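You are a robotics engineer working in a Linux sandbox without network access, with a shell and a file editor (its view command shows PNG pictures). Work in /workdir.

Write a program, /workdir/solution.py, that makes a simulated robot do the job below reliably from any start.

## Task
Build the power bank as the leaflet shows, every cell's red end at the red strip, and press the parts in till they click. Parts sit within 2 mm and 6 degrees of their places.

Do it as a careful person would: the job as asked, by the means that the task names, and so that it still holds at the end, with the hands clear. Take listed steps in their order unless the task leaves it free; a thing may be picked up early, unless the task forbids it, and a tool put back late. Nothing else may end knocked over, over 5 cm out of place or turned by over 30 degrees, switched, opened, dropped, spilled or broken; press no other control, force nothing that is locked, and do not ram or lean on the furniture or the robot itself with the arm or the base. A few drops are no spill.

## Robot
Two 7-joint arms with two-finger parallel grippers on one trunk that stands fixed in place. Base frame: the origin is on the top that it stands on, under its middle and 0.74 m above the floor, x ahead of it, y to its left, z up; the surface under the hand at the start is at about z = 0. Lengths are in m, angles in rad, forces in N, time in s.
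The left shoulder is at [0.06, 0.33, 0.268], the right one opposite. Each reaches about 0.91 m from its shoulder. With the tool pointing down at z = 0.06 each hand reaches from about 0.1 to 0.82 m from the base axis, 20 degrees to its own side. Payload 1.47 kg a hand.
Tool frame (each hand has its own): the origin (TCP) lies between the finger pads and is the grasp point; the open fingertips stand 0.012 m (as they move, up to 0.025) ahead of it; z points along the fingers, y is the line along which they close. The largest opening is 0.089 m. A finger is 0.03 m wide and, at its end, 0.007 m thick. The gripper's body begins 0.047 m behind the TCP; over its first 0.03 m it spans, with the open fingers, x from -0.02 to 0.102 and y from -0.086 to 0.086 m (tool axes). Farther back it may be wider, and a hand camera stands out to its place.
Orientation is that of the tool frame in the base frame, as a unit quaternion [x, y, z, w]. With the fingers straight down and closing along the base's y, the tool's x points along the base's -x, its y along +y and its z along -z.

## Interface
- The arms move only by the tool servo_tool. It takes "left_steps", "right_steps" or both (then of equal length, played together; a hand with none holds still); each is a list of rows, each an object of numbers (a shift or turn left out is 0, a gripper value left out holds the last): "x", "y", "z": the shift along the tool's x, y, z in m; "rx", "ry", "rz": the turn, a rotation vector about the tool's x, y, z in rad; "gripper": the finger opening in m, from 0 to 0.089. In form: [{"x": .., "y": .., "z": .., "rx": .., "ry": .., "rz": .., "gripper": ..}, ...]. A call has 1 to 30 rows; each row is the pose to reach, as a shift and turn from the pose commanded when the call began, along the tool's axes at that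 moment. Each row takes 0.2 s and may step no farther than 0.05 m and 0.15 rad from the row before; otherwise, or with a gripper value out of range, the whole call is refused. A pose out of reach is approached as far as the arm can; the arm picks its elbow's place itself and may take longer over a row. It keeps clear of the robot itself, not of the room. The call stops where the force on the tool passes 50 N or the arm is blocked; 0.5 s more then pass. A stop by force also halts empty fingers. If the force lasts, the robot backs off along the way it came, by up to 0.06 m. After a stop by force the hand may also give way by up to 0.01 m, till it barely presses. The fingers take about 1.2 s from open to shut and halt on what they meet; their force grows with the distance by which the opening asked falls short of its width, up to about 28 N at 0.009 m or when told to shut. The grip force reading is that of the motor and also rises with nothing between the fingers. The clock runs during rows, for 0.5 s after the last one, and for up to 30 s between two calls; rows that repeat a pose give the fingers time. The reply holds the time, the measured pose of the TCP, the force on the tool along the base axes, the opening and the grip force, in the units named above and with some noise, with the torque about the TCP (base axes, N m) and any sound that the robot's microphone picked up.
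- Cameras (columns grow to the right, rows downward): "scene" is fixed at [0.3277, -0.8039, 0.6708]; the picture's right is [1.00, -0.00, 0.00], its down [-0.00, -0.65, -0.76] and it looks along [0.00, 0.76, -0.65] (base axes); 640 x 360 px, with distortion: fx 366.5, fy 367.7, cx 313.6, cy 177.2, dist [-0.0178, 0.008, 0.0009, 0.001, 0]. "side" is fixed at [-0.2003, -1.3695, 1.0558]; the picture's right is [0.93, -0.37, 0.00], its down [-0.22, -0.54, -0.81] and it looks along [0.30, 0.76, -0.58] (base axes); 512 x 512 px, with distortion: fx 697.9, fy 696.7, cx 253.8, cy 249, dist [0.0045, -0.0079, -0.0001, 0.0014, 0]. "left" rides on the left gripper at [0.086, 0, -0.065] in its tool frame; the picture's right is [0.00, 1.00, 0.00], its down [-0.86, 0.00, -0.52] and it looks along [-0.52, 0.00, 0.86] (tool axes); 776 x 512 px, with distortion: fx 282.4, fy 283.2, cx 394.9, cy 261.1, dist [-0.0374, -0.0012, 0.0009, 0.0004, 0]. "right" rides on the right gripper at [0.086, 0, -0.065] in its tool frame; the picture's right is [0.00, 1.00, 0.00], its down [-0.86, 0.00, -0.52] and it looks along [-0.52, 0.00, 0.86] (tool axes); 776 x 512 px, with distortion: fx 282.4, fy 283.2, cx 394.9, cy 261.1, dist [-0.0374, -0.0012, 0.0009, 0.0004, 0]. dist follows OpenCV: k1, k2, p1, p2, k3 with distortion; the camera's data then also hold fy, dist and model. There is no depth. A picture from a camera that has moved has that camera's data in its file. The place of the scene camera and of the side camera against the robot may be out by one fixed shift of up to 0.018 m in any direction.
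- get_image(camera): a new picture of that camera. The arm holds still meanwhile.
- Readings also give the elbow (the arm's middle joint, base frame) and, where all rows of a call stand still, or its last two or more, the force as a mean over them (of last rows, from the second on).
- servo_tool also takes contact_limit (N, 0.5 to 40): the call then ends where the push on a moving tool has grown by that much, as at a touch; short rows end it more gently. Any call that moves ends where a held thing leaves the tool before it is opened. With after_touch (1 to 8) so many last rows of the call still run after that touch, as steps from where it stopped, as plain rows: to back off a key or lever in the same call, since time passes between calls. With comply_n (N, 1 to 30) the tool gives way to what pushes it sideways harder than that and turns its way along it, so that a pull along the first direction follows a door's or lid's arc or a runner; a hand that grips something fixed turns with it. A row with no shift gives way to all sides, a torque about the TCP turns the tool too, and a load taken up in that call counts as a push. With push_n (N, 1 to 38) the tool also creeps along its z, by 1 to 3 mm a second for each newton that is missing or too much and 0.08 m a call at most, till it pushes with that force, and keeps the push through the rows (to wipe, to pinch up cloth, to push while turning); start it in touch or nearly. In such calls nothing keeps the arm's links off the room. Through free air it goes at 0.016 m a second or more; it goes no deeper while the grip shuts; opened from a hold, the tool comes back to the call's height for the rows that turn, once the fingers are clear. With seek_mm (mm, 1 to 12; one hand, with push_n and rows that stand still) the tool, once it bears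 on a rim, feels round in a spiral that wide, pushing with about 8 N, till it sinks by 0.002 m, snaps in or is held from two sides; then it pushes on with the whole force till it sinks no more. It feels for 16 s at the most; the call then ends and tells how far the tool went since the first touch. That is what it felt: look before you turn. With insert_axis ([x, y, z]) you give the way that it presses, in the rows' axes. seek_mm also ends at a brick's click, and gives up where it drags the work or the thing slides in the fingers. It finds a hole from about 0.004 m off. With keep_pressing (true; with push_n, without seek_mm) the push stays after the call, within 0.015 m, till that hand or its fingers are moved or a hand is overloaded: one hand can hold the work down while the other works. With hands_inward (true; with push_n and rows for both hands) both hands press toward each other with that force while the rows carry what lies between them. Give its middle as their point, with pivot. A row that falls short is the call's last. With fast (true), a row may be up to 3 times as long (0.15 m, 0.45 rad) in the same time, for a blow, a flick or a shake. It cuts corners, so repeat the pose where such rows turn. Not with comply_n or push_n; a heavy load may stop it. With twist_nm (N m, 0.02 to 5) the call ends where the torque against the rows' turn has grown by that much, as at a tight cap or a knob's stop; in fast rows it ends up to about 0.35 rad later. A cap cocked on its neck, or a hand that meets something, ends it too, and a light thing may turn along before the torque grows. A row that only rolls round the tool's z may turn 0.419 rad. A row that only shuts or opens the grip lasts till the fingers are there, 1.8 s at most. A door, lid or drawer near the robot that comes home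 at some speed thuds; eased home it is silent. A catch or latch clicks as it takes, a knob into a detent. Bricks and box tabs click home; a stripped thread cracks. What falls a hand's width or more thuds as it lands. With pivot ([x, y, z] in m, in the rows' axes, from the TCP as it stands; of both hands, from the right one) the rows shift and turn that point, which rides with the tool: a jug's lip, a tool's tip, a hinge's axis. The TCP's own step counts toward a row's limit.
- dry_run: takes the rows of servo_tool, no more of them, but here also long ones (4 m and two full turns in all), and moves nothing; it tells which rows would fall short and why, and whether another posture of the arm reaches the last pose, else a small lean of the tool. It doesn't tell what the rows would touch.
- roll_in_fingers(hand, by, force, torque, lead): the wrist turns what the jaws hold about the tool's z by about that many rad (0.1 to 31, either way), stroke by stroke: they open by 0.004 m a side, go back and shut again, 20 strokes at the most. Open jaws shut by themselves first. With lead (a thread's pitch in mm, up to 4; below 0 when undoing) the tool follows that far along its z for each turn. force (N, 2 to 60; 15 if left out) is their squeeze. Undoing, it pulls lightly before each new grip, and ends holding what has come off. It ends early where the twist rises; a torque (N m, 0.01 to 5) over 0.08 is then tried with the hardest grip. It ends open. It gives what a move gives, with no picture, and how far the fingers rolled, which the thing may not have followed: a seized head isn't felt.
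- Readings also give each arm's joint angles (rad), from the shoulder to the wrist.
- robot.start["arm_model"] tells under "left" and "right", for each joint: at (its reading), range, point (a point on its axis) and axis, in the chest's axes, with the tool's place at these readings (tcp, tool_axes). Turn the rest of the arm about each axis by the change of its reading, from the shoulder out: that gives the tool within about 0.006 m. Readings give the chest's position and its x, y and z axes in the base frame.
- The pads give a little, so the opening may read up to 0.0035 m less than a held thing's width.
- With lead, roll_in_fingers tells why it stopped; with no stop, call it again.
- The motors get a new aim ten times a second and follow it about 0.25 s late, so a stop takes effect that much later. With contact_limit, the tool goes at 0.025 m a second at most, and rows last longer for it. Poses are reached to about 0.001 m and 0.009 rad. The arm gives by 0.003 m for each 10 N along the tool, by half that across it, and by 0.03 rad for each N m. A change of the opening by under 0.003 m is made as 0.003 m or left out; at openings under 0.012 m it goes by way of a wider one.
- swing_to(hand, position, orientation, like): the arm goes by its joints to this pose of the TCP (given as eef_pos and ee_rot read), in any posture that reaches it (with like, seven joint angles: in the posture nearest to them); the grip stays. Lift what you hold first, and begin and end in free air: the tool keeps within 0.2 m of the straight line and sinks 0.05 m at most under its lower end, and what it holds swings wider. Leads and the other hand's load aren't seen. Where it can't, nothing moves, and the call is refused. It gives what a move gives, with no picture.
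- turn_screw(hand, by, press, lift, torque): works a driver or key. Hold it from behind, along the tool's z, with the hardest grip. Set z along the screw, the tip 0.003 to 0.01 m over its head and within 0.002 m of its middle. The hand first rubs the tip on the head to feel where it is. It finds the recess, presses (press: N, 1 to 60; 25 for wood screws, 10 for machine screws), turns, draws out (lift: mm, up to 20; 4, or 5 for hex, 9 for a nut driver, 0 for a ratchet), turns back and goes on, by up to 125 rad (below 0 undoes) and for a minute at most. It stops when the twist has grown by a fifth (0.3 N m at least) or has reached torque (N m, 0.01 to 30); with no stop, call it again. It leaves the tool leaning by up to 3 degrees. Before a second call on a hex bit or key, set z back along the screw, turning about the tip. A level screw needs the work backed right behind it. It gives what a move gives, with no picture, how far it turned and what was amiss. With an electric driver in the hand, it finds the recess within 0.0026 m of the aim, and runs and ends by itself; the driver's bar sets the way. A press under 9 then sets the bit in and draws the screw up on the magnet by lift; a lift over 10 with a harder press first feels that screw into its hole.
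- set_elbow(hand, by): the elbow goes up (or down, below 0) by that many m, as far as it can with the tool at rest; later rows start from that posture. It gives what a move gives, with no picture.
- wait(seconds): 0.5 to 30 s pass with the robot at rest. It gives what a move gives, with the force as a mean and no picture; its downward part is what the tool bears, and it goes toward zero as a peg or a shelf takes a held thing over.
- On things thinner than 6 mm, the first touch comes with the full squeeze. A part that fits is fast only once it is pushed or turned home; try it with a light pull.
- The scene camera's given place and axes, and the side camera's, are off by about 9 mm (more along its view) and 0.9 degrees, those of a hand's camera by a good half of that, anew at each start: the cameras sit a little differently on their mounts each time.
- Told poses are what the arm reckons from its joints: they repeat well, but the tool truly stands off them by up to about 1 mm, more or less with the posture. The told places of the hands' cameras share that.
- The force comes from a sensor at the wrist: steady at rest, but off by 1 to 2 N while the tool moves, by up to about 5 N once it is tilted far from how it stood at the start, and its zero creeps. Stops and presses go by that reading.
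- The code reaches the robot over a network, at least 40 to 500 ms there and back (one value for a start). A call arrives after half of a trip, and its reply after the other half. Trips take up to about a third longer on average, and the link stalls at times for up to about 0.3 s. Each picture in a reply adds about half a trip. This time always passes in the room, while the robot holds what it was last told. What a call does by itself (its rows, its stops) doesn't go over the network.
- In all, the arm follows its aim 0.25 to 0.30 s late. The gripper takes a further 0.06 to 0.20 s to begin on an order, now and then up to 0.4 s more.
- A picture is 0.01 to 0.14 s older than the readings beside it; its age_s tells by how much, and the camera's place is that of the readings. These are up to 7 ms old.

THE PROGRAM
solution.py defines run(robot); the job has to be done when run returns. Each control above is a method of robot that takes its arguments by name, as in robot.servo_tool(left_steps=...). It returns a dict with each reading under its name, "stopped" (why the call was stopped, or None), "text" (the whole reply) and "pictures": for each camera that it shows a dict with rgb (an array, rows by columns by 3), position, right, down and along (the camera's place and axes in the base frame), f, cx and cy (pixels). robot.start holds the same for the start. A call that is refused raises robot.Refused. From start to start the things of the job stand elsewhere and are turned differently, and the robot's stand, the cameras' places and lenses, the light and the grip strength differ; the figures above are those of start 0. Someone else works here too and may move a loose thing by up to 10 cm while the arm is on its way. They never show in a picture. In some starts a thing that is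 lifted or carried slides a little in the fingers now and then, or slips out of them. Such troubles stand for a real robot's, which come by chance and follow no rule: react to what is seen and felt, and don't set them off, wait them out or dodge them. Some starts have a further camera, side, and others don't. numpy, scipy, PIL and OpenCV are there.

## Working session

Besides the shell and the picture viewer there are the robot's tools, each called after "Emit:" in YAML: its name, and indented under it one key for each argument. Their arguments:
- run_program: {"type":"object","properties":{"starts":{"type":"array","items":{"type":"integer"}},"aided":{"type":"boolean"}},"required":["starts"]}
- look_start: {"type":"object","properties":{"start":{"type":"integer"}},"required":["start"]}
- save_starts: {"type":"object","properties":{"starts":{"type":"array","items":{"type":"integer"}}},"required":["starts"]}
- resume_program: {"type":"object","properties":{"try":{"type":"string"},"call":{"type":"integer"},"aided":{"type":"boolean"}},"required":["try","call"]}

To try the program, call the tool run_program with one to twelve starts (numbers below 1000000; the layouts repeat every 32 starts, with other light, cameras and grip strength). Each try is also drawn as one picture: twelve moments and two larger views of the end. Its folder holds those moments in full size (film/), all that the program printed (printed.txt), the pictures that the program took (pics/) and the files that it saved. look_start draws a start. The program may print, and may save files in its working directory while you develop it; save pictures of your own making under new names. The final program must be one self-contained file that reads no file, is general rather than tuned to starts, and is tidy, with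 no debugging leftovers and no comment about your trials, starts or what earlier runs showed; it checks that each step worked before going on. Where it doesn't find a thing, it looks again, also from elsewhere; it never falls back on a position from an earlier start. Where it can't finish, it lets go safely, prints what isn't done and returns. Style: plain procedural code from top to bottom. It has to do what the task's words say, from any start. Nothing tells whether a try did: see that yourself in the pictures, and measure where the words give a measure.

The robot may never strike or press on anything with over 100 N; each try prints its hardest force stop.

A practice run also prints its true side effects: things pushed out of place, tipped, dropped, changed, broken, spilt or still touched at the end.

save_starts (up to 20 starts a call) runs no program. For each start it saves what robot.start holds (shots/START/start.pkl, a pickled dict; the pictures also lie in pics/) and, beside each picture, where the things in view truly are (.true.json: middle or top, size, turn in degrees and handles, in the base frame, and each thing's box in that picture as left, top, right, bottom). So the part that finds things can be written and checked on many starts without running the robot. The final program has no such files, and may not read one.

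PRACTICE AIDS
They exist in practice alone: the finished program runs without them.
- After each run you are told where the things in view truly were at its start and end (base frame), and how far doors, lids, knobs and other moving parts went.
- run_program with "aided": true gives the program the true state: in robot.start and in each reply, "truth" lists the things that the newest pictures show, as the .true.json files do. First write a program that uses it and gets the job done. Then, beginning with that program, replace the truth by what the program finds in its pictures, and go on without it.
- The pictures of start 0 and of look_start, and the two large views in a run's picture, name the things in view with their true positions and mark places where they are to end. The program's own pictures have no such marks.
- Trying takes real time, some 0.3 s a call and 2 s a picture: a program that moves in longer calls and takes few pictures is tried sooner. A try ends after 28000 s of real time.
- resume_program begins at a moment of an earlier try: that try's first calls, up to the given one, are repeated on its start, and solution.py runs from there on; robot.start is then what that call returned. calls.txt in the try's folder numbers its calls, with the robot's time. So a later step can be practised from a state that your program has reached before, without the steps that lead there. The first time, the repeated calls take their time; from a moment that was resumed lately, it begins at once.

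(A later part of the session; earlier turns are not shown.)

```bash
cd /workdir && cat src/e_loc.py src/y_dbg.py src/t_drop.py src/t_x.py; cat ed.py show.py off.py
```

```text
# ---------------------------------------------------------------- parts that lie any way up

FACES = [(axis, side) for axis in range(3) for side in (-1, 1)]


def spread(half, most):
    count = int(np.clip(half / 2.5, 1, most))
    return ((np.arange(count) + 0.5) / count * 2 - 1) * half


def painted_points(name):
    """Points on the part's faces: their places, normals and paints."""
    boxes, found = THINGS[name]["body"], []
    for number, (paint, half, centre) in enumerate(boxes):
        for axis, side in () if not paint else FACES if half[2] else FACES[-1:]:
            offsets = [[side * size] if k == axis else spread(size, 5) for k, size in enumerate(half)]
            for point in corners(*offsets) + centre:
                inside = lambda others, slack: any((np.abs(point - middle) < np.add(size, slack)).all() for _, size, middle in others)
                if not (inside(boxes[number + 1:], 0.05) or inside(boxes[:1], -0.15)):
                    found.append((point * MM, np.eye(3)[axis] * side, paint))
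    return map(np.array, zip(*found))


def outline_points(name):
    """Points on the part's edges, and the normals of the two faces that meet there."""
    _, half, centre = THINGS[name]["body"][0]
    found = []
    for first, second in itertools.combinations(FACES, 2):
        if first[0] != second[0]:
            normals = [np.eye(3)[axis] * side for axis, side in (first, second)]
            along = 3 - first[0] - second[0]
            found += [((centre + sum(normals) * half + np.eye(3)[along] * offset) * MM, *normals) for offset in spread(half[along], 9)]
    return map(np.array, zip(*found))


def likeness_of(name, views, width):
    """Gives a function that rates poses of the part by the paints on its faces and the contrast across its outline.

    With a width of 1 mm for that outline any clear contrast counts alike; with less, the strongest counts most.
    """
    points, normals, paints = painted_points(name)
    rim, first, second = outline_points(name)
    kinds, shift = list(dict.fromkeys(paints)), (first + second) * width * MM
    layers = []
    for view in views:
        colours = cv2.GaussianBlur(colours_of(view), (0, 0), 0.8 * width)
        shares = [np.abs(kind.startswith("not ") - share_of(kind.replace("not ", ""), colours)).astype(np.float32) for kind in kinds]
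        layers.append((np.log(colours + 0.1), unhidden(view, 0.003), shares))

    def likeness(places):
        sums, weights = np.zeros((2, len(places), len(kinds) + 2))
        for view, (logs, clear, shares) in zip(views, layers):
            eye = ((camera_of(view)[:3, 3] - places[:, :3, 3])[:, None] @ places[:, :3, :3])[:, 0]
            turns = places[:, :3, :3]
            if name == "cell":
                spins = Rotation.from_rotvec(np.arctan2(eye[:, :1], eye[:, 2:]) * (0, 1, 0)).as_matrix()
                turns, eye = turns @ spins, (eye[:, None] @ spins)[:, 0]
            seen = lambda local: project(view, local @ turns.transpose(0, 2, 1) + places[:, None, :3, 3])
            for k, kind in enumerate(kinds):
                pixels = seen(points[paints == kind])
                facing = eye @ normals[paints == kind].T / np.linalg.norm(eye, axis=1, keepdims=True)
                weight = np.maximum(facing - 0.15, 0) * sample(clear, pixels)
                sums[:, k] += (weight * sample(shares[k], pixels)).sum(1)
                weights[:, k] += weight.sum(1)
            inner, outer = seen(rim - shift), seen(rim + shift)
            weight = ((eye @ first.T - (rim * first).sum(1)) * (eye @ second.T - (rim * second).sum(1)) < 0) * sample(clear, outer)
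            step = ((sample(logs, inner) - sample(logs, outer)) ** 2).sum(-1)
            sums[:, -2] += (weight * (step / (step + 0.02) if width == 1 else np.tanh(np.sqrt(step) / 0.6))).sum(1)
            sums[:, -1] += (weight * (sample(shares[0], inner) - sample(shares[0], outer))).sum(1)
            weights[:, -2:] += weight.sum(1, keepdims=True)
        weights[:, -2:] = np.maximum(weights[:, -2:], 0.8 * len(rim))
        means = (sums + 0.15) / (weights + 0.5)
        return 0.25 * means[:, :-2].mean(1) + 0.1 * means[:, 0] + 0.45 * means[:, -2] + 0.2 * means[:, -1]

    return likeness


def intrusion(name, places, things):
    """The share of the part that these poses put into the table or into one of the things."""
    _, half, centre = THINGS[name]["body"][0]
    inner = np.maximum(np.subtract(half, 2.5), 0)
    core = (corners(*[np.linspace(-size, size, 1 + int(size > 0) + 3 * int(size > 20)) for size in inner]) + centre) * MM
    core = core @ places[:, :3, :3].transpose(0, 2, 1) + places[:, None, :3, 3]
    within = (core[..., 2] < 0) | ~on_bench(core, 0.012)
    for other, place in things:
        _, half, centre = THINGS[other]["body"][0]
        within |= (np.abs(apply(inverse(place), core) / MM - centre) < np.add(half, 1)).all(-1)
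    return within.mean(1)


def first_guesses(name, views, near, half, paint, count, random):
    """Poses that put this paint of the part where the views show such paint next to an edge."""
    points, _, paints = painted_points(name)
    spots = np.concatenate([grid(flat(*near[:2, 3], height * MM, 0), (half, half), 2.5 * MM) for height in range(3, 46, 6)])
    evidence, total = 0, 0.5
    for view in views:
        colours = cv2.GaussianBlur(colours_of(view), (0, 0), 0.8)
        step = cv2.morphologyEx(np.log(colours + 0.1), cv2.MORPH_GRADIENT, np.ones((5, 5))).max(-1)
        pixels, clear = project(view, spots), unhidden(view, 0.003)
        evidence += sample((share_of(paint, colours) * step / (step + 0.15) * clear).astype(np.float32), pixels)
        total += sample(clear, pixels)
    spots, odds = spots.reshape(-1, 3), (evidence / total).ravel().astype(float) ** 6 + 1e-12
    odds *= on_bench(spots, 0.02) + 1e-9
    for other, place in known_things():
        _, size, centre = THINGS[other]["body"][0]
        odds[(np.abs(apply(inverse(place), spots) / MM - centre) < np.add(size, 5)).all(-1)] *= 1e-3
    odds /= 1 + (np.linalg.norm(spots[:, :2] - near[:2, 3], axis=1) / 0.06) ** 2
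    upward = np.array(THINGS[name]["body"][0][1])[[2, 2, 1, 1, 0, 0]]
    rests = np.array([(0, 0, 0), (2, 0, 0), (1, 0, 0), (-1, 0, 0), (0, 1, 0), (0, -1, 0)]) * np.pi / 2
    likely = (upward < 15) / upward * [2, 1, 1, 1, 1, 1]
    yaws = yaw_of(near) + random.normal(size=(count, 1)) * random.choice([0.25, 2], (count, 1))
    turns = (Rotation.from_rotvec(random.normal(size=(count, 3)) * 0.1) * Rotation.from_rotvec(yaws * (0, 0, 1))
             * Rotation.from_rotvec(random.choice(rests, count, p=likely / likely.sum())))
    return many_poses(random.choice(spots, count, p=odds / odds.sum()) - turns.apply(random.choice(points[paints == paint], count)), turns)


def many_poses(places, turns):
    poses = np.tile(np.eye(4), (len(places), 1, 1))
    poses[:, :3, :3], poses[:, :3, 3] = turns.as_matrix(), places
    return poses


def improve(name, places, likeness, stages, random):
    """Lets the best poses try random changes, stage by stage fewer poses and smaller changes."""
    _, size, centre = THINGS[name]["body"][0]
    levers = np.sqrt(np.sum(np.square(size)) - np.square(size))
    things = known_things()
    askew = lambda some: np.minimum(np.arccos(np.abs(some[:, 2, :3]).max(1).clip(0, 1)), 0.3) * (name != "cell")
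    rate = lambda poses: np.concatenate([likeness(some) - 0.6 * intrusion(name, some, things) - 0.17 * askew(some)
                                         for some in np.array_split(poses, len(poses) // 300 + 1)])
    scores = rate(places)
    for keep, brood, rounds, step in stages:
        best = np.argsort(-scores)[:keep]
        places, scores = places[best], scores[best]
        for _ in range(rounds):
            change = random.standard_t(3, (keep * brood, 6)) * step * (random.random((keep * brood, 6)) < 0.5)
            turns = Rotation.from_rotvec(change[:, 3:] / levers)
            shifts = change[:, :3] * np.maximum(np.divide(size, 25), 1) + centre - turns.apply(centre)
            tried = np.repeat(places, brood, 0) @ many_poses(shifts * MM, turns)
            rated = rate(tried).reshape(keep, brood)
            better = rated.max(1) > scores
            places[better] = tried.reshape(keep, brood, 4, 4)[np.arange(keep), rated.argmax(1)][better]
            scores = np.maximum(scores, rated.max(1))
    return places[scores.argmax()], scores.max()


def locate(name, views, near, half):
    """Searches round a pose for a part that may lie any way up; gives its best pose and how good that is."""
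    random = np.random.default_rng(len(views))
    likeness, stages = likeness_of(name, views, 1), ((800, 2, 5, 3), (200, 4, 10, 2.5), (40, 12, 12, 1.5), (6, 50, 10, 0.7))
    place, score = max((improve(name, first_guesses(name, views, near, half, box[0], 8000, random), likeness, stages, random)
                        for box in (THINGS[name]["body"][0], THINGS[name]["body"][-1])), key=lambda found: found[1])
    place, _ = improve(name, np.array([place] * 8), likeness_of(name, views, 0.6), ((8, 40, 12, 0.7), (2, 100, 10, 0.3)), random)
    return place, score


def roughness(views, place, side):
    """How rough this side of a strip looks along its middle; 1 is between plain and set with contacts, or unseen."""
    face = place @ pose((0, side * 2 * MM, -8.5 * MM), (-side * np.pi / 2, 0, 0))
    points, found = grid(face, (0.075, 0.004), 0.5 * MM), [(0.3, 1.0)]
    for view in views:
        eye, pixels = apply(inverse(face), camera_of(view)[:3, 3]), project(view, points)
        clear = sample(unhidden(view, 0.006), pixels) > 0.99
        logs = np.log(sample(colours_of(view), pixels).mean(-1) + 0.1)
        if clear.mean() > 0.5:
            found.append((eye[2] / np.linalg.norm(eye), np.abs(logs - cv2.blur(logs, (15, 1)))[clear].mean() / 0.02))
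    return max(found)[1]


def way_round(name, place, views, before, turns=None):
    """Of the poses that look alike: an upright one, or else the one that is least turned from the pose before."""
    thing = THINGS[name]
    if name == "cell":
        return place @ pose(turn=(0, np.arctan2(place[2, 0], place[2, 2]), 0))
    middle = pose((0, 0, -thing["depth"] / 2 * MM))
    poses = [place @ middle @ turn @ inverse(middle) for turn in turns or ALIKE_TURNS[:thing.get("alike", 1)]]
    if "contacts" in thing:
        poses = sorted(poses, key=lambda other: roughness(views, other, thing["contacts"]))[2:]
    return min(poses, key=lambda other: (other[2, 2] < 0.8, np.linalg.norm(turn_of(inverse(before) @ other))))




np.set_printoptions(precision=1, suppress=True, linewidth=220)
import pickle
def extra(r): return ' | '.join(l for l in r['text'].split('\n') if l.strip() and not any(l.startswith(k) for k in ('left_','right_','chest','clock','truth','left joints','right joints','stopped in row')))[:260]
def log(*a):
    with open('log.txt','a') as f: print(*a,file=f)
def note(*a):
    log(*a)
    with open('notes.txt','a') as f: print(*a,file=f)
def six(T): return np.r_[T[:3,3]*1000,np.degrees(turn_of(T))]
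CALLS=[0]
def note_move(hand, miss, r, options):
    e=extra(r)
    log(' mv',CALLS[0],hand[0],'t%.0f'%r['clock'],'at',np.array(r[hand+'_eef_pos'])*1000,'miss',miss*1000,'F',np.array(r[hand+'_wrist_force']),'op %.1f'%(r[hand+'_opening']*1000),options or '','STOP' if r['stopped'] else '',e,'q',' '.join('%.1f'%q for q in r[hand+'_joint angles']))
    if 'out of reach' in e or (r['stopped'] and not options) or ('heard' in e and 'snap' not in e): note('!!',CALLS[0],hand,e[:150],r['stopped'])
def note_swing(hand, like, tool):
    r=world['reply'];log(' swing',CALLS[0],hand[0],'t%.0f'%r['clock'],np.round(r[hand+'_joint angles'],2).tolist(),(measured(hand)[:3,3]-tool[:3,3])*1000,extra(r))
def note_fit(*a): pass
def note_score(name,s,P): log('  found',name,'%.2f'%s,P[:3,3]*1000,'%.0f'%np.degrees(yaw_of(P)))
NAMES={'red c':'red strip','white c':'white strip','blue':'board','charge':'display','orange':'plate','white t':'lens','purple':'key','green':'cell','yellow':'bar'}
def true_of(name,near):
    T=[t for t in TRUTH[0] or [] if any(t['name'].startswith(k) and v==name for k,v in NAMES.items())]
    return min(T,key=lambda t:np.linalg.norm(np.array(t['centre'])-near)) if T else None
def versus(name,P):
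    t=true_of(name,P[:3,3])
    if t is None: return ''
    c=np.array(t['centre'])+(0,0,0 if name=='cell' else THINGS[name]['depth']*MM/2)
    return 'true %s %.0f tilt %s'%(apply(inverse(P),c)*1000,np.degrees(wrap(2*(np.radians(t['yaw'])-yaw_of(P)))/2),t.get('tilt') if name!='cell' else '')
def note_close(name,half,fits): note('  close',half,*['%s %.0f s%.2f %s;'%(P[:3,3]*1000,np.degrees(yaw_of(P)),s,versus(name,P)) for P,s in fits])
LASTPLAN=[None]
def note_plan(name,p):
    TAG[0]=name
    if p is None: return note('plan',name,None)
    pol=to_polar(p['hand'],p['tool'],0)
    note('plan',name,'call',CALLS[0],'t%.0f'%world['reply']['clock'],p['hand'],'cost %.1f'%p['cost'],'w%.0f'%(p['hold']['width']*1000),'p%d'%p['posture'],'' if p['direct'] else 'FETCH z%.1f'%p['hold']['grasp'][2,2],p['part'][1][:3,3]*1000,'r%.0f tw%.1f lean %.2f %.2f'%(np.linalg.norm(tip_offset(p['hand'],p['tool']))*1000,pol[3],pol[4],pol[5]))
    LASTPLAN[0]=p
def note_case(p,case,numbers): note('  case',len(numbers),six(inverse(world['case'][p['hand']])@case)[[0,1,2,5]],'view',len(_VIEWS)-1)
def note_held(p,held,s): note('  held',six(inverse(p['held'])@held),'s%.2f'%s,'op %.1f'%(opening(p['hand'])*1000),versus(p['part'][0],measured(p['hand'])@p['held']))
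SEAT=[None]
def note_seat(p,seat): SEAT[0]=seat
def inseat(p): return six(inverse(world['case'][p['hand']]@SEAT[0])@measured(p['hand'])@p['held'])[[0,1,2,5]]
def note_in(p,above): note('  in above %.1f'%above,inseat(p),'call',CALLS[0])
def note_wall(p): note('  wall',inseat(p)[:3],force_on(p['hand']))
def note_located(name,P,s):
    c=apply(P,np.array(THINGS[name]['body'][0][2])*MM);t=true_of(name,c)
    note('  located',name,'s%.2f'%s,c*1000,'yaw %.0f tilt %.0f'%(np.degrees(yaw_of(P)),np.degrees(np.arccos(P[2,2]))),t and ('true',np.array(t['centre'])*1000,t['yaw'],t.get('tilt')),'view',len(_VIEWS)-4)
def note_handover(p,q,taken):
    r=world['reply'];note('  handover',taken,'op',r['left_opening'],r['right_opening'],'F',np.array(r['left_wrist_force']),np.array(r['right_wrist_force']),'call',CALLS[0])
def note_after(hand,name,seat):
    TAG[0]='after '+name;take_view(hand);note('  after',versus(name,world['case'][hand]@seat))
_VIEWS=[];_take=take_view;TAG=['']
def take_view(hand):
    v=_take(hand);d={k:x for k,x in v.items() if k!='rgb'};d['tag']=TAG[0];d['truth']=TRUTH[0];d['mount']=world['mount'][hand].copy();d['call']=CALLS[0]
    d['case']=dict(world['case']);d['plan']={k:x for k,x in (LASTPLAN[0] or {}).items() if k!='hold'};d['built']=list(world['built']);d['loose']=list(world['loose'])
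    _VIEWS.append(d);pickle.dump(_VIEWS,open('views.pkl','wb'));log(' view',len(_VIEWS)-1,hand,TAG[0]);return v
TRUTH=[None];_start=start_up
class _Spy:
    def __init__(s,r): s.r=r
    def __getattr__(s,k):
        if k!='start': CALLS[0]+=1
        return getattr(s.r,k)
    def get_image(s,**k):
        CALLS[0]+=1;r=s.r.get_image(**k);TRUTH[0]=r.get('truth');return r
def start_up(robot): _start(_Spy(robot))
_carry=carry;DROP=[0];RNG=[None];TILT=[1.0]
def carry(plan,goal):
    if not DROP[0]: return _carry(plan,goal)
    DROP[0]-=1;hand=plan['hand'];rng=RNG[0];name=plan['part'][0]
    way=way_to(hand,goal);k=int(np.clip(rng.uniform(0,1.1),0,.999)*len(way));play(hand,way[:k+1])
    if name not in('cover','bar','cell') and rng.random()<TILT[0]:
        ax=np.array([1.,0,0]) if rng.random()<.8 else np.array([0,1.,0])
        move(hand,raised(world['aim'][hand],.01)@pose(turn=ax*rng.choice([-1,1])*rng.uniform(.4,.7)*(.3 if ax[1] and 'strip' in name else 1)))
    at=measured(hand);set_fingers(hand,plan['gap']+.01);rise(hand,.13);set_fingers(hand,0)
    move(hand,pointing_down(*world['aim'][hand][:3,3],yaw_of(world['aim'][hand])))
    world['last hold'][hand]=at;note('DROPPED',name,at[:3,3]*1000)
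    return False
def droptest(robot,names,skip=(),tilt=1.0):
    start_up(robot);find_case();find_loose_parts();TILT[0]=tilt
    RNG[0]=np.random.default_rng(int(abs(world['case']['left'][0,3])*1e7)%100000)
    for name,_ in STEPS:
        if name in skip: continue
        DROP[0]=int(name in names)
        seat=build_in(name)
        note('RESULT',name,seat is not None,'call',CALLS[0])
        if seat is None:
            print('Not done',name)
            for h in HANDS:
                if opening(h)<.07: set_fingers(h,.08)
        else: world['built'].append((name,seat))
    for h in HANDS: park(h)
def feel_way_in(plan,entry,goal):
    hand=plan['hand'];axes=world['case'][hand][:3,:2];inward=THINGS[plan['part'][0]]['contacts']
    F=lambda: np.r_[force_on(hand)@axes,force_on(hand)[2]]
    move(hand,pose(axes@(-1.0,0.2*inward)*MM)@entry,.015);above=lower(plan,goal,3)
    if above>2.8:
        move(hand,raised(measured(hand),1.2*MM))
        move(hand,pose(axes[:,0]*4*MM)@world['aim'][hand],.0003,contact_limit=2.5);note('  end',inseat(plan),F())
        above=lower(plan,goal,7);note('  F',F())
    if above>2.8: rise(hand,entry[2,3]+.002,.008);return False
    c=measured(hand)
    for ax,lim in ((0,2.5),(1,1.6)):
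        for sgn in (1,-1):
            for k in range(1,9):
                play(hand,[pose(axes[:,ax]*sgn*k*.4*MM)@c]*3);note('  probe',ax,inseat(plan),F())
                if abs(F()[ax])>lim: break
            play(hand,[c]*2)
    for x in (0,.5,-.5,1,-1,1.5,-1.5,-2.2):
        rise(hand,entry[2,3],.008);move(hand,pose(axes[:,0]*x*MM)@raised(c,entry[2,3]-c[2,3]));note('  try',x);lower(plan,goal,2.5)
    rise(hand,entry[2,3],.008);move(hand,raised(c,entry[2,3]-c[2,3]));lower(plan,goal,4)
    return True
def run(robot):
    start_up(robot);find_case();find_loose_parts()
    h='right';case=world['case'][h];TAG[0]='slot'
    for x,hd in ((-104,0),(-104,np.pi/2),(67,np.pi),(67,np.pi/2)):
        c=apply(case,(x*MM,.035,0));t=pointing_down(*c[:2],.065,yaw_of(case)+hd)@pose((-.03,0,0))
        if travel(h,t,.089): take_view(h)
    for name,_ in STEPS[:2]:
        seat=build_in(name)
        if seat is None: break
        world['built'].append((name,seat))
def sub(f,a,b,n=None):
    s=open('/workdir/src/'+f).read();assert a in s,(f,a)
    open('/workdir/src/'+f,'w').write(s.replace(a,b))
def between(f,a,b,new):
    s=open('/workdir/src/'+f).read();i=s.index(a);j=s.index(b,i) if b else len(s)
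    open('/workdir/src/'+f,'w').write(s[:i]+new+s[j:])
from off import *
# show.py run cols half k view[:x,y,z]...   crops round the fingertips (or round a case point)
d=glob.glob('runs/%s*'%sys.argv[1])[0];V=loadrun(d);cols,half,k=int(sys.argv[2]),int(sys.argv[3]),float(sys.argv[4]);ims=[];lab=[]
for a in sys.argv[5:]:
    n,_,w=a.partition(':');v=V[int(n)]
    P=v['tool']@pose((0,0,.03)) if not w else v['plan']['part'][1] if w=='p' else v['case'][v['hand']]@pose(np.array(eval(w))*MM)
    im,_=crop(v,P,half,k,255);im=np.clip((im/255.)**.7*235,0,255).astype(np.uint8);ims.append(im);lab.append(n+' '+v['tag'])
cv2.imwrite('v/m1.png',mont(ims,cols,1,lab))
import glob,json,re,os,sys,time,pickle
for f in ('a_head','k_things','b_arm','c_see','d_case','e_fit','e_loc','f_look','g_plan','h_work'):
    if os.path.exists(f'/workdir/src/{f}.py'): exec(open(f'/workdir/src/{f}.py').read())
from mont import mont
from truth import truth
np.set_printoptions(precision=1,suppress=True,linewidth=220)
NOM=np.eye(4);_a=np.radians(31.0)
def load(f,gap=.0888):
    p=json.load(open(f[:-4]+'.json'));hand='left' if 'left' in os.path.basename(f) else 'right'
    told=np.eye(4);told[:3]=np.column_stack([p[k] for k in ('right','down','along','position')])
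    return dict(hand=hand,rgb=cv2.imread(f)[:,:,::-1].copy(),told=told,tool=told@inverse(NOM),gap=gap,focal=np.array([p['f'],p['fy']]),centre=np.array([p['cx'],p['cy']]),dist=np.array(p['dist'],float),file=f)
_s=pickle.load(open('/workdir/shots/7/start.pkl','rb'));_p=_s['pictures']['right']
_t=np.eye(4);_t[:3]=np.column_stack([_p[k] for k in ('right','down','along','position')])
NOM=inverse(pose(_s['right_eef_pos'],Rotation.from_quat(_s['right_ee_rot']).as_rotvec()))@_t
def pics(d): return [f for f in sorted(glob.glob(d+'/pics/*t.png')) if '000_' not in f]
def bgr(v): return np.ascontiguousarray(v['rgb'][...,::-1])
NAMES={'red c':'red strip','white c':'white strip','blue':'board','charge':'display','orange':'plate','white t':'lens','purple':'key','green':'cell','yellow':'bar'}
def tposes(T):
    out=[]
    for t in T or []:
        n=[v for k,v in NAMES.items() if t['name'].startswith(k)]
        if n: out.append((n[0],flat(*t['centre'][:2],t['centre'][2] if n[0]=='cell' else THINGS[n[0]]['heights'][0]*MM,np.radians(t['yaw']))))
    return out
def loadrun(d):
    V=pickle.load(open(d+'/views.pkl','rb'));F=pics(d)
    for v,f in zip(V,F): v['rgb']=cv2.imread(f)[:,:,::-1].copy();v['file']=f
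    V=V[:len(F)]
    world['mount']={h:np.zeros(6) for h in HANDS}
    world['table colour']={h:table_colour([v for v in V[:8] if v['hand']==h]) for h in HANDS}
    for v in V: world['mount'][v['hand']]=v['mount']
    if d in DATA:
        if not os.path.exists(d+'/cal.pkl'):
            jig=find('jig',V[:8],(.28,0),(.2,.5))[0];C={}
            for h in HANDS:
                W=[v for v in V[8:18] if v['hand']==h]
                c=max((fit_case(W[0],fit_case(W[0],flat(*jig[:2,3],0,yaw_of(jig)+t),.014)[0],.003) for t in (0,np.pi)),key=lambda f:len(f[1]))[0]
                C[h]=calibrate(h,[(v,*fit_case(v,c,.003)[1:]) for v in W],c)
            pickle.dump((world['mount'],C),open(d+'/cal.pkl','wb'))
        world['mount'],world['case']=pickle.load(open(d+'/cal.pkl','rb'))
    return V
DATA=['runs/018_start26']+sorted(glob.glob('runs/019_*'))
def crop(v,P,half=50,k=3,gain=150):
    u=project(v,P[:3,3]).round().astype(int);i=np.clip(colours_of(v)*gain,0,255).astype(np.uint8)[...,::-1]
    i=cv2.copyMakeBorder(i,700,700,700,700,0)[700+u[1]-half:700+u[1]+half,700+u[0]-half:700+u[0]+half]
    return cv2.resize(i,None,fx=k,fy=k,interpolation=cv2.INTER_CUBIC),lambda p:(p-u+half+.5)*k-.5
LAST={}
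def note_fit(name,seen,targets,P): LAST.update(seen=seen,targets=targets,P=P)
def drawfit(i,half=60,k=3,centre=None):
    v,_,_,pts,ac=LAST['seen'][i];t,sharp=LAST['targets'][i];P=LAST['P']
    im,f=crop(v,P if centre is None else centre,half,k);im=np.ascontiguousarray(im);px=project(v,apply(P,pts));e=t-(px*ac).sum(1)
    for p,a,ee,s in zip(px,ac,e,sharp):
        cv2.circle(im,tuple((f(p)*16).astype(int)),20,(0,255,0) if s and abs(ee)<1.3 else (0,0,255),-1,cv2.LINE_AA,4)
    return im
SC=[]
def note_score(n,s,P): SC.append(s)
def drop(e):
    world['table colour']=e['tc'];world['mount']=e['mount'];v=e['views'][0];world['case']=v['case'];world['jig']=('jig',raised(v['case'][v['hand']],.013));world['loose']=list(v['loose']);world['built']=[];world['front']=world['jig'][1][0,3]+.08
    return [dict(v,rgb=cv2.imread(v['file'])[:,:,::-1].copy()) for v in e['views']]
```

```bash
cd /workdir && ls runs | tail -40; ls v | tail -30; cat mk.sh; ls runs/031* | head -30; cat runs/031_start0/notes.txt 2>/dev/null | head -120
```

```text
019_start8
019_start9
020_start8
021_start7
022_start7
023_start7
024_start0
024_start23
024_start30
024_start9
025_start0
026_start1
026_start10
026_start11
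026_start12
026_start13
026_start14
026_start2
026_start3
026_start4
026_start5
026_start6
026_start8
027_start16
027_start17
027_start19
027_start20
027_start21
027_start22
028_start0
028_start16
028_start17
028_start7
029_start7
030_start18
030_start19
031_start17
031_start18
031_start20
031_start7
a.jpg
a.png
b.jpg
b.png
c.png
col.png
depth.npz
lay.png
layall.png
m.png
m1.png
m2.png
#!/bin/bash
cd /workdir/src && cat "$@" > ../solution.py && python3 -m py_compile ../solution.py && wc -l ../solution.py
runs/031_start17:
calls.txt
film
film.png
log.txt
notes.txt
pics
printed.txt
solution.py
views.pkl

runs/031_start18:
calls.txt
film
film.png
log.txt
notes.txt
pics
printed.txt
solution.py
views.pkl

runs/031_start20:
calls.txt
film
film.png
log.txt
notes.txt
pics
printed.txt
```

View /workdir/start0/pics/000_scene.png

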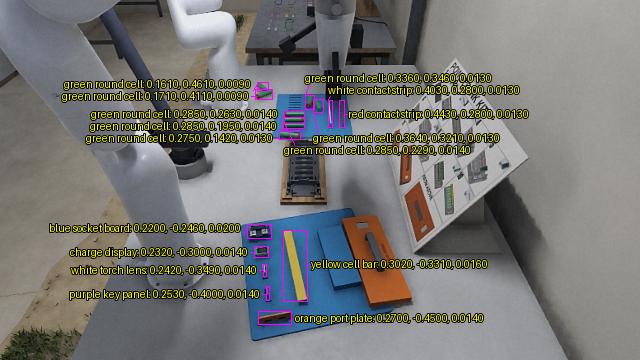

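View /workdir/v/m1.png

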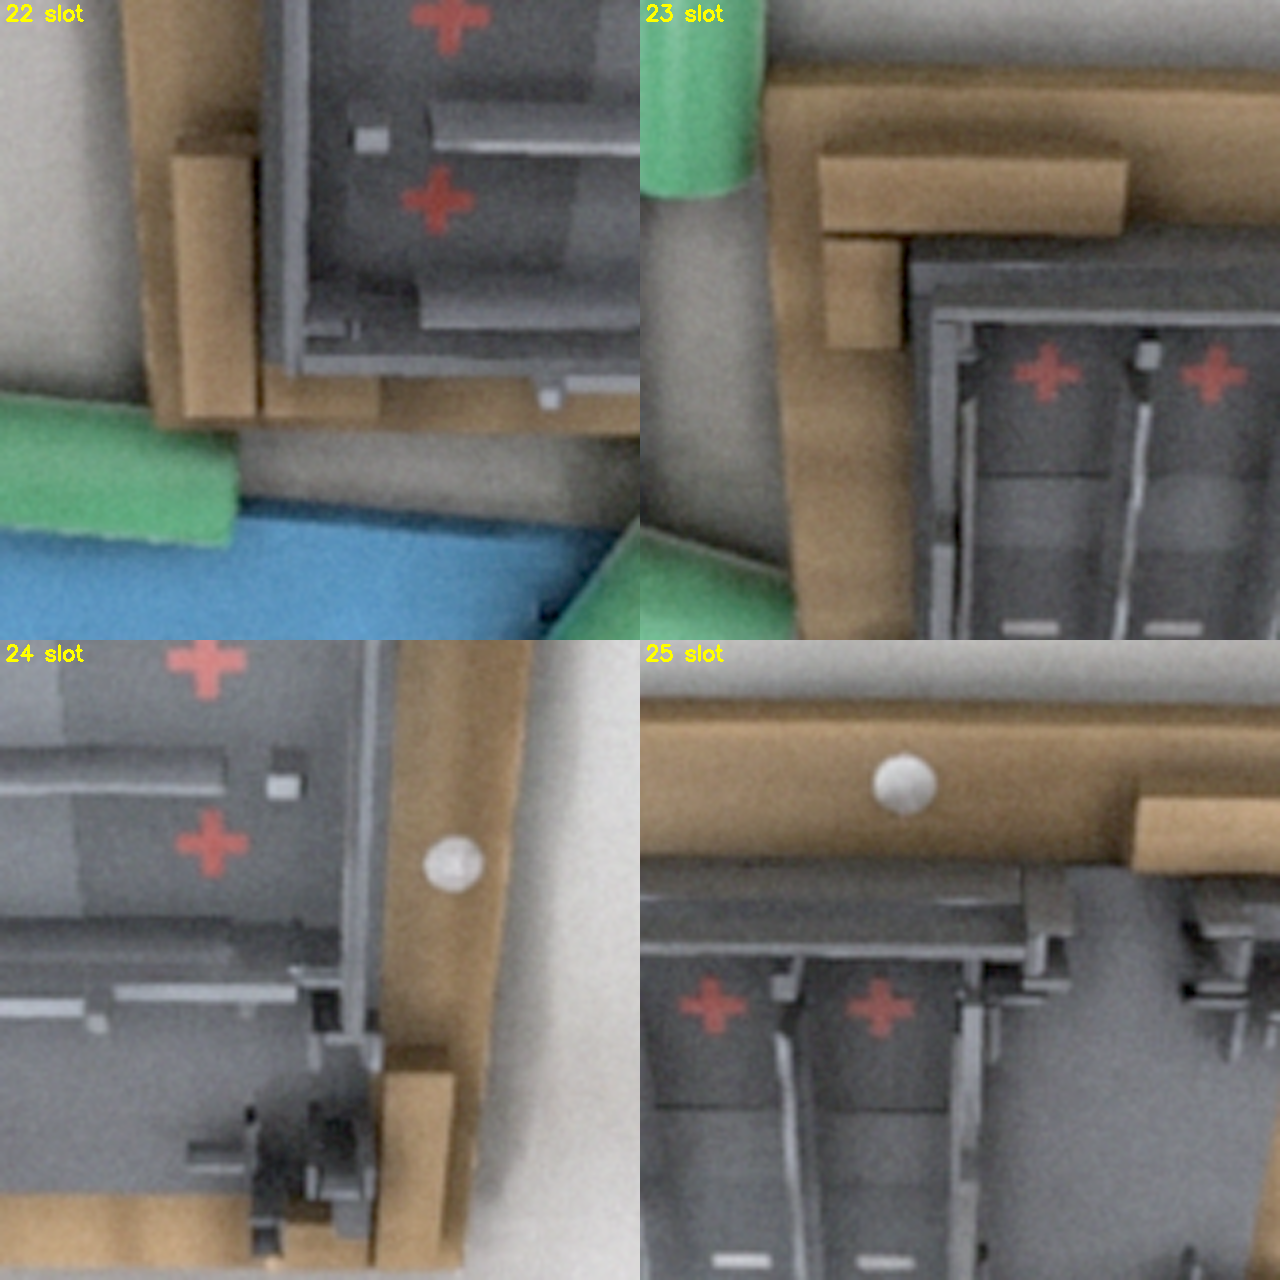

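```bash
cd /workdir && for s in 7 17; do echo == $s; grep -v "^  close\|^plan\|short" runs/031_start$s/notes.txt | cut -c1-150 | head -120; done
```

```text
== 7
case right [20, 18, 18, 16, 11, 19, 18] [320.2 -20.8 -90. ]
case left [20, 18, 14, 17, 17, 18] [320.4 -19.3 -90.2]
  case 14 [-0.4 -0.   0.  -0. ] view 26
  held [-0.6  0.4  0.7 -0.  -0.2 -0.2] s1.00 op 4.0 true [-0.1 -0.3  0.4] 0 tilt 0
  case 11 [-0.1 -0.4  0.   0. ] view 29
  in above 6.1 [-0.6  0.7 11.1 -0.2] call 112
  end [ 0.7  0.6 11.9 -0.2] [-0.3 -0.3 -0.7]
  in above 4.4 [ 0.5  0.6  9.4 -0. ] call 115
  F [-0.5 -0.1  0.8]
  held [ 0.1  0.  -0.  -0.  -0.   0. ] s1.00 op 4.0 true [ 0.6 -0.3  0.2] 0 tilt 0
  case 11 [ 0.4  0.3 -0.2  0. ] view 30
  in above 6.5 [-1.   0.1 11.5 -0.1] call 121
  end [ 3.5  0.4 13.3 -0.1] [-0.   0.2 -0.7]
  in above 6.3 [ 3.9  0.7 11.3 -0.1] call 124
  F [0. 0. 0.]
  set down [424.   -7.8  35.5]
  look round placed [423.6  -7.   52.1]
  located red strip s0.87 [425.   -7.7  10.1] yaw -90 tilt 175 ('true', array([424.,  -8.,   9.]), -90.0, 0) view 31
  set down [424.   -7.5  35.7]
  look round placed [424.2  -7.1  54.3]
  located red strip s0.88 [424.4  -6.5   9.4] yaw -90 tilt 176 ('true', array([423.,  -7.,   9.]), -90.0, 0) view 36
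  set down [424.   -7.1  35.9]
  look round placed [423.5  -6.8  53.4]
  located red strip s0.87 [425.2  -6.9  10.3] yaw -90 tilt 175 ('true', array([424.,  -8.,   9.]), -90.0, 0) view 41
  set down [424.   -7.3  36.2]
  look round placed [424.   -7.8  54.2]
  located red strip s0.87 [423.7  -7.4   9.7] yaw -90 tilt 176 ('true', array([423.,  -8.,   9.]), -90.0, 0) view 46
  set down [424.   -7.5  35.8]
  look round placed [423.9  -7.   54.1]
  located red strip s0.87 [424.4  -7.5   9.9] yaw -90 tilt 175 ('true', array([423.,  -8.,   9.]), -90.0, 0) view 51
  set down [424.   -7.3  35.7]
  look round placed [423.6  -7.2  53.4]
  located red strip s0.87 [424.1  -7.7   9.8] yaw -90 tilt 176 ('true', array([423.,  -8.,   9.]), -90.0, 0) view 56
  set down [424.   -7.4  35.7]
  look round placed [423.9  -7.2  53.6]
  located red strip s0.87 [425.1  -7.4   9.9] yaw -90 tilt 175 ('true', array([424.,  -8.,   9.]), -90.0, 0) view 61
  set down [424.   -7.4  35.7]
  look round placed [423.7  -7.3  53.1]
  located red strip s0.87 [424.3  -7.7   9.9] yaw -90 tilt 175 ('true', array([423.,  -8.,   9.]), -90.0, 0) view 66
  set down [424.   -7.8  36. ]
  look round placed [424.   -7.2  53.1]
  located red strip s0.88 [424.2  -7.4   9.8] yaw 90 tilt 175 ('true', array([423.,  -8.,   9.]), -90.0, 0) view 71
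  set down [424.   -7.3  36.1]
  look round placed [424.1  -6.9  53. ]
  located red strip s0.87 [423.8  -7.1  10.1] yaw -90 tilt 175 ('true', array([423.,  -8.,   9.]), -90.0, 0) view 76
== 17
case right [19, 18, 17, 17, 16, 18, 18] [ 321.3 -219.4  -89.9]
case left [20, 18, 15, 15, 18, 18] [ 318.9 -219.2  -89.9]
  case 14 [-0.1  0.1  0.4 -0. ] view 26
  held [ 0.3  0.8  0.2 -0.  -0.1  0.1] s1.00 op 4.0 true [ 0.8 -1.1  0.4] 0 tilt 3
  case 10 [ 0.2 -0.8  0.2 -0. ] view 29
  in above 7.6 [-1.5  0.1 11.6  0. ] call 109
  end [ 2.7  0.4 13.4  0. ] [ 0.4 -0.   0. ]
  in above 5.0 [2.2 0.2 9.1 0. ] call 112
  F [0.1 0.1 0. ]
  look round LOST [ 355.8 -203.    73.4]
!! 116 right  stopped in row 1 (right hand): the held thing left the tool; the commanded pose is now the measured one
  located red strip s0.79 [ 356.4 -201.1   26.4] yaw 90 tilt 180 ('true', array([ 355., -202.,   24.]), -90.0, 0) view 30
  press red strip True proud 0.1
  push 10 0 56.2
  after true [ 1.  -0.8  0.5] -0 tilt 0
  case 11 [-0.2  1.7  0.2 -0. ] view 35
  held [ 0.2  0.6  0.7 -0.  -0.5 -0.2] s0.65 op 4.0 true [ 1.1 -0.9  1.8] -0 tilt 2
  case 12 [ 0.  -0.3  0.3 -0. ] view 38
  in above 5.9 [-1.5  1.  10.4  0.1] call 158
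  end [ 0.7  1.4 11.2  0.1] [-0.7 -0.1  0.3]
  in above 6.2 [ 0.6  1.2 10.7  0.1] call 161
  F [-0.  -0.2  0.7]
  held [ 0.3  0.1  0.6 -0.  -0.3  0. ] s0.52 op 4.0 true [ 0.6 -1.   1.4] -0 tilt 1
  case 12 [ 0.2  0.1  0.3 -0. ] view 39
  in above 6.1 [-0.7 -0.3 10.6  0.2] call 167
  end [ 0.6  0.2 11.8 -0. ] [-0.6 -0.5 -0.2]
  in above 0.2 [ 0.8 -0.7  4.7 -0. ] call 170
  F [-0.2 -0.9  0.2]
  probe 0 [ 0.8 -0.7  4.7 -0. ] [-0.2 -0.9  0.1]
  probe 0 [ 0.9 -0.7  4.8 -0. ] [-3.  -1.7  0.5]
  probe 0 [ 0.8 -0.8  4.8 -0. ] [-0.6 -0.8 -0.2]
  probe 0 [-0.1 -0.9  4.8 -0. ] [ 0.4 -0.2  0.4]
  probe 0 [-0.1 -0.9  4.8 -0. ] [ 0.2 -0.2  0. ]
  probe 0 [-0.1 -0.9  4.8 -0. ] [-0.  -0.3  0.2]
  probe 0 [-0.3 -1.1  4.7 -0. ] [2.7 0.1 0.5]
  probe 1 [ 0.5 -0.5  4.3 -0. ] [-0.2 -2.7  0.5]
  probe 1 [ 0.5 -0.7  5.3 -0. ] [-0.2 -0.5  0.3]
  probe 1 [ 0.5 -1.7  4.1  0.2] [-0.1  0.   0.5]
  probe 1 [ 0.5 -1.8  4.1  0.2] [0.  0.2 0.3]
  probe 1 [ 0.5 -2.1  5.4 -0. ] [0.  2.  0.3]
  try 0
  in above 5.5 [ 0.8 -0.5 10.  -0.4] call 189
  try 0.5
  in above 6.0 [ 1.4 -0.7 10.5  0.2] call 192
  try -0.5
  in above 5.9 [ 0.2 -0.6 10.4 -0. ] call 195
  try 1
  in above 6.0 [ 2.  -0.4 10.5 -0.4] call 198
  try -1
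  in above 5.0 [-0.3 -0.5  9.5  0.1] call 201
  try 1.5
  in above 6.2 [ 2.6 -1.1 10.7  0.1] call 204
  try -1.5
  in above 6.0 [-1.1 -0.4 10.5  0.2] call 207
  try -2.2
  in above 9.1 [-1.6 -0.4 13.6  0.2] call 210
  in above 6.1 [ 0.5 -0.3 10.6 -0.3] call 213
  press white strip True proud 0.2
  push 10 0 56.6
  after true [ 1.  -1.9  0.5] -0 tilt 0
```

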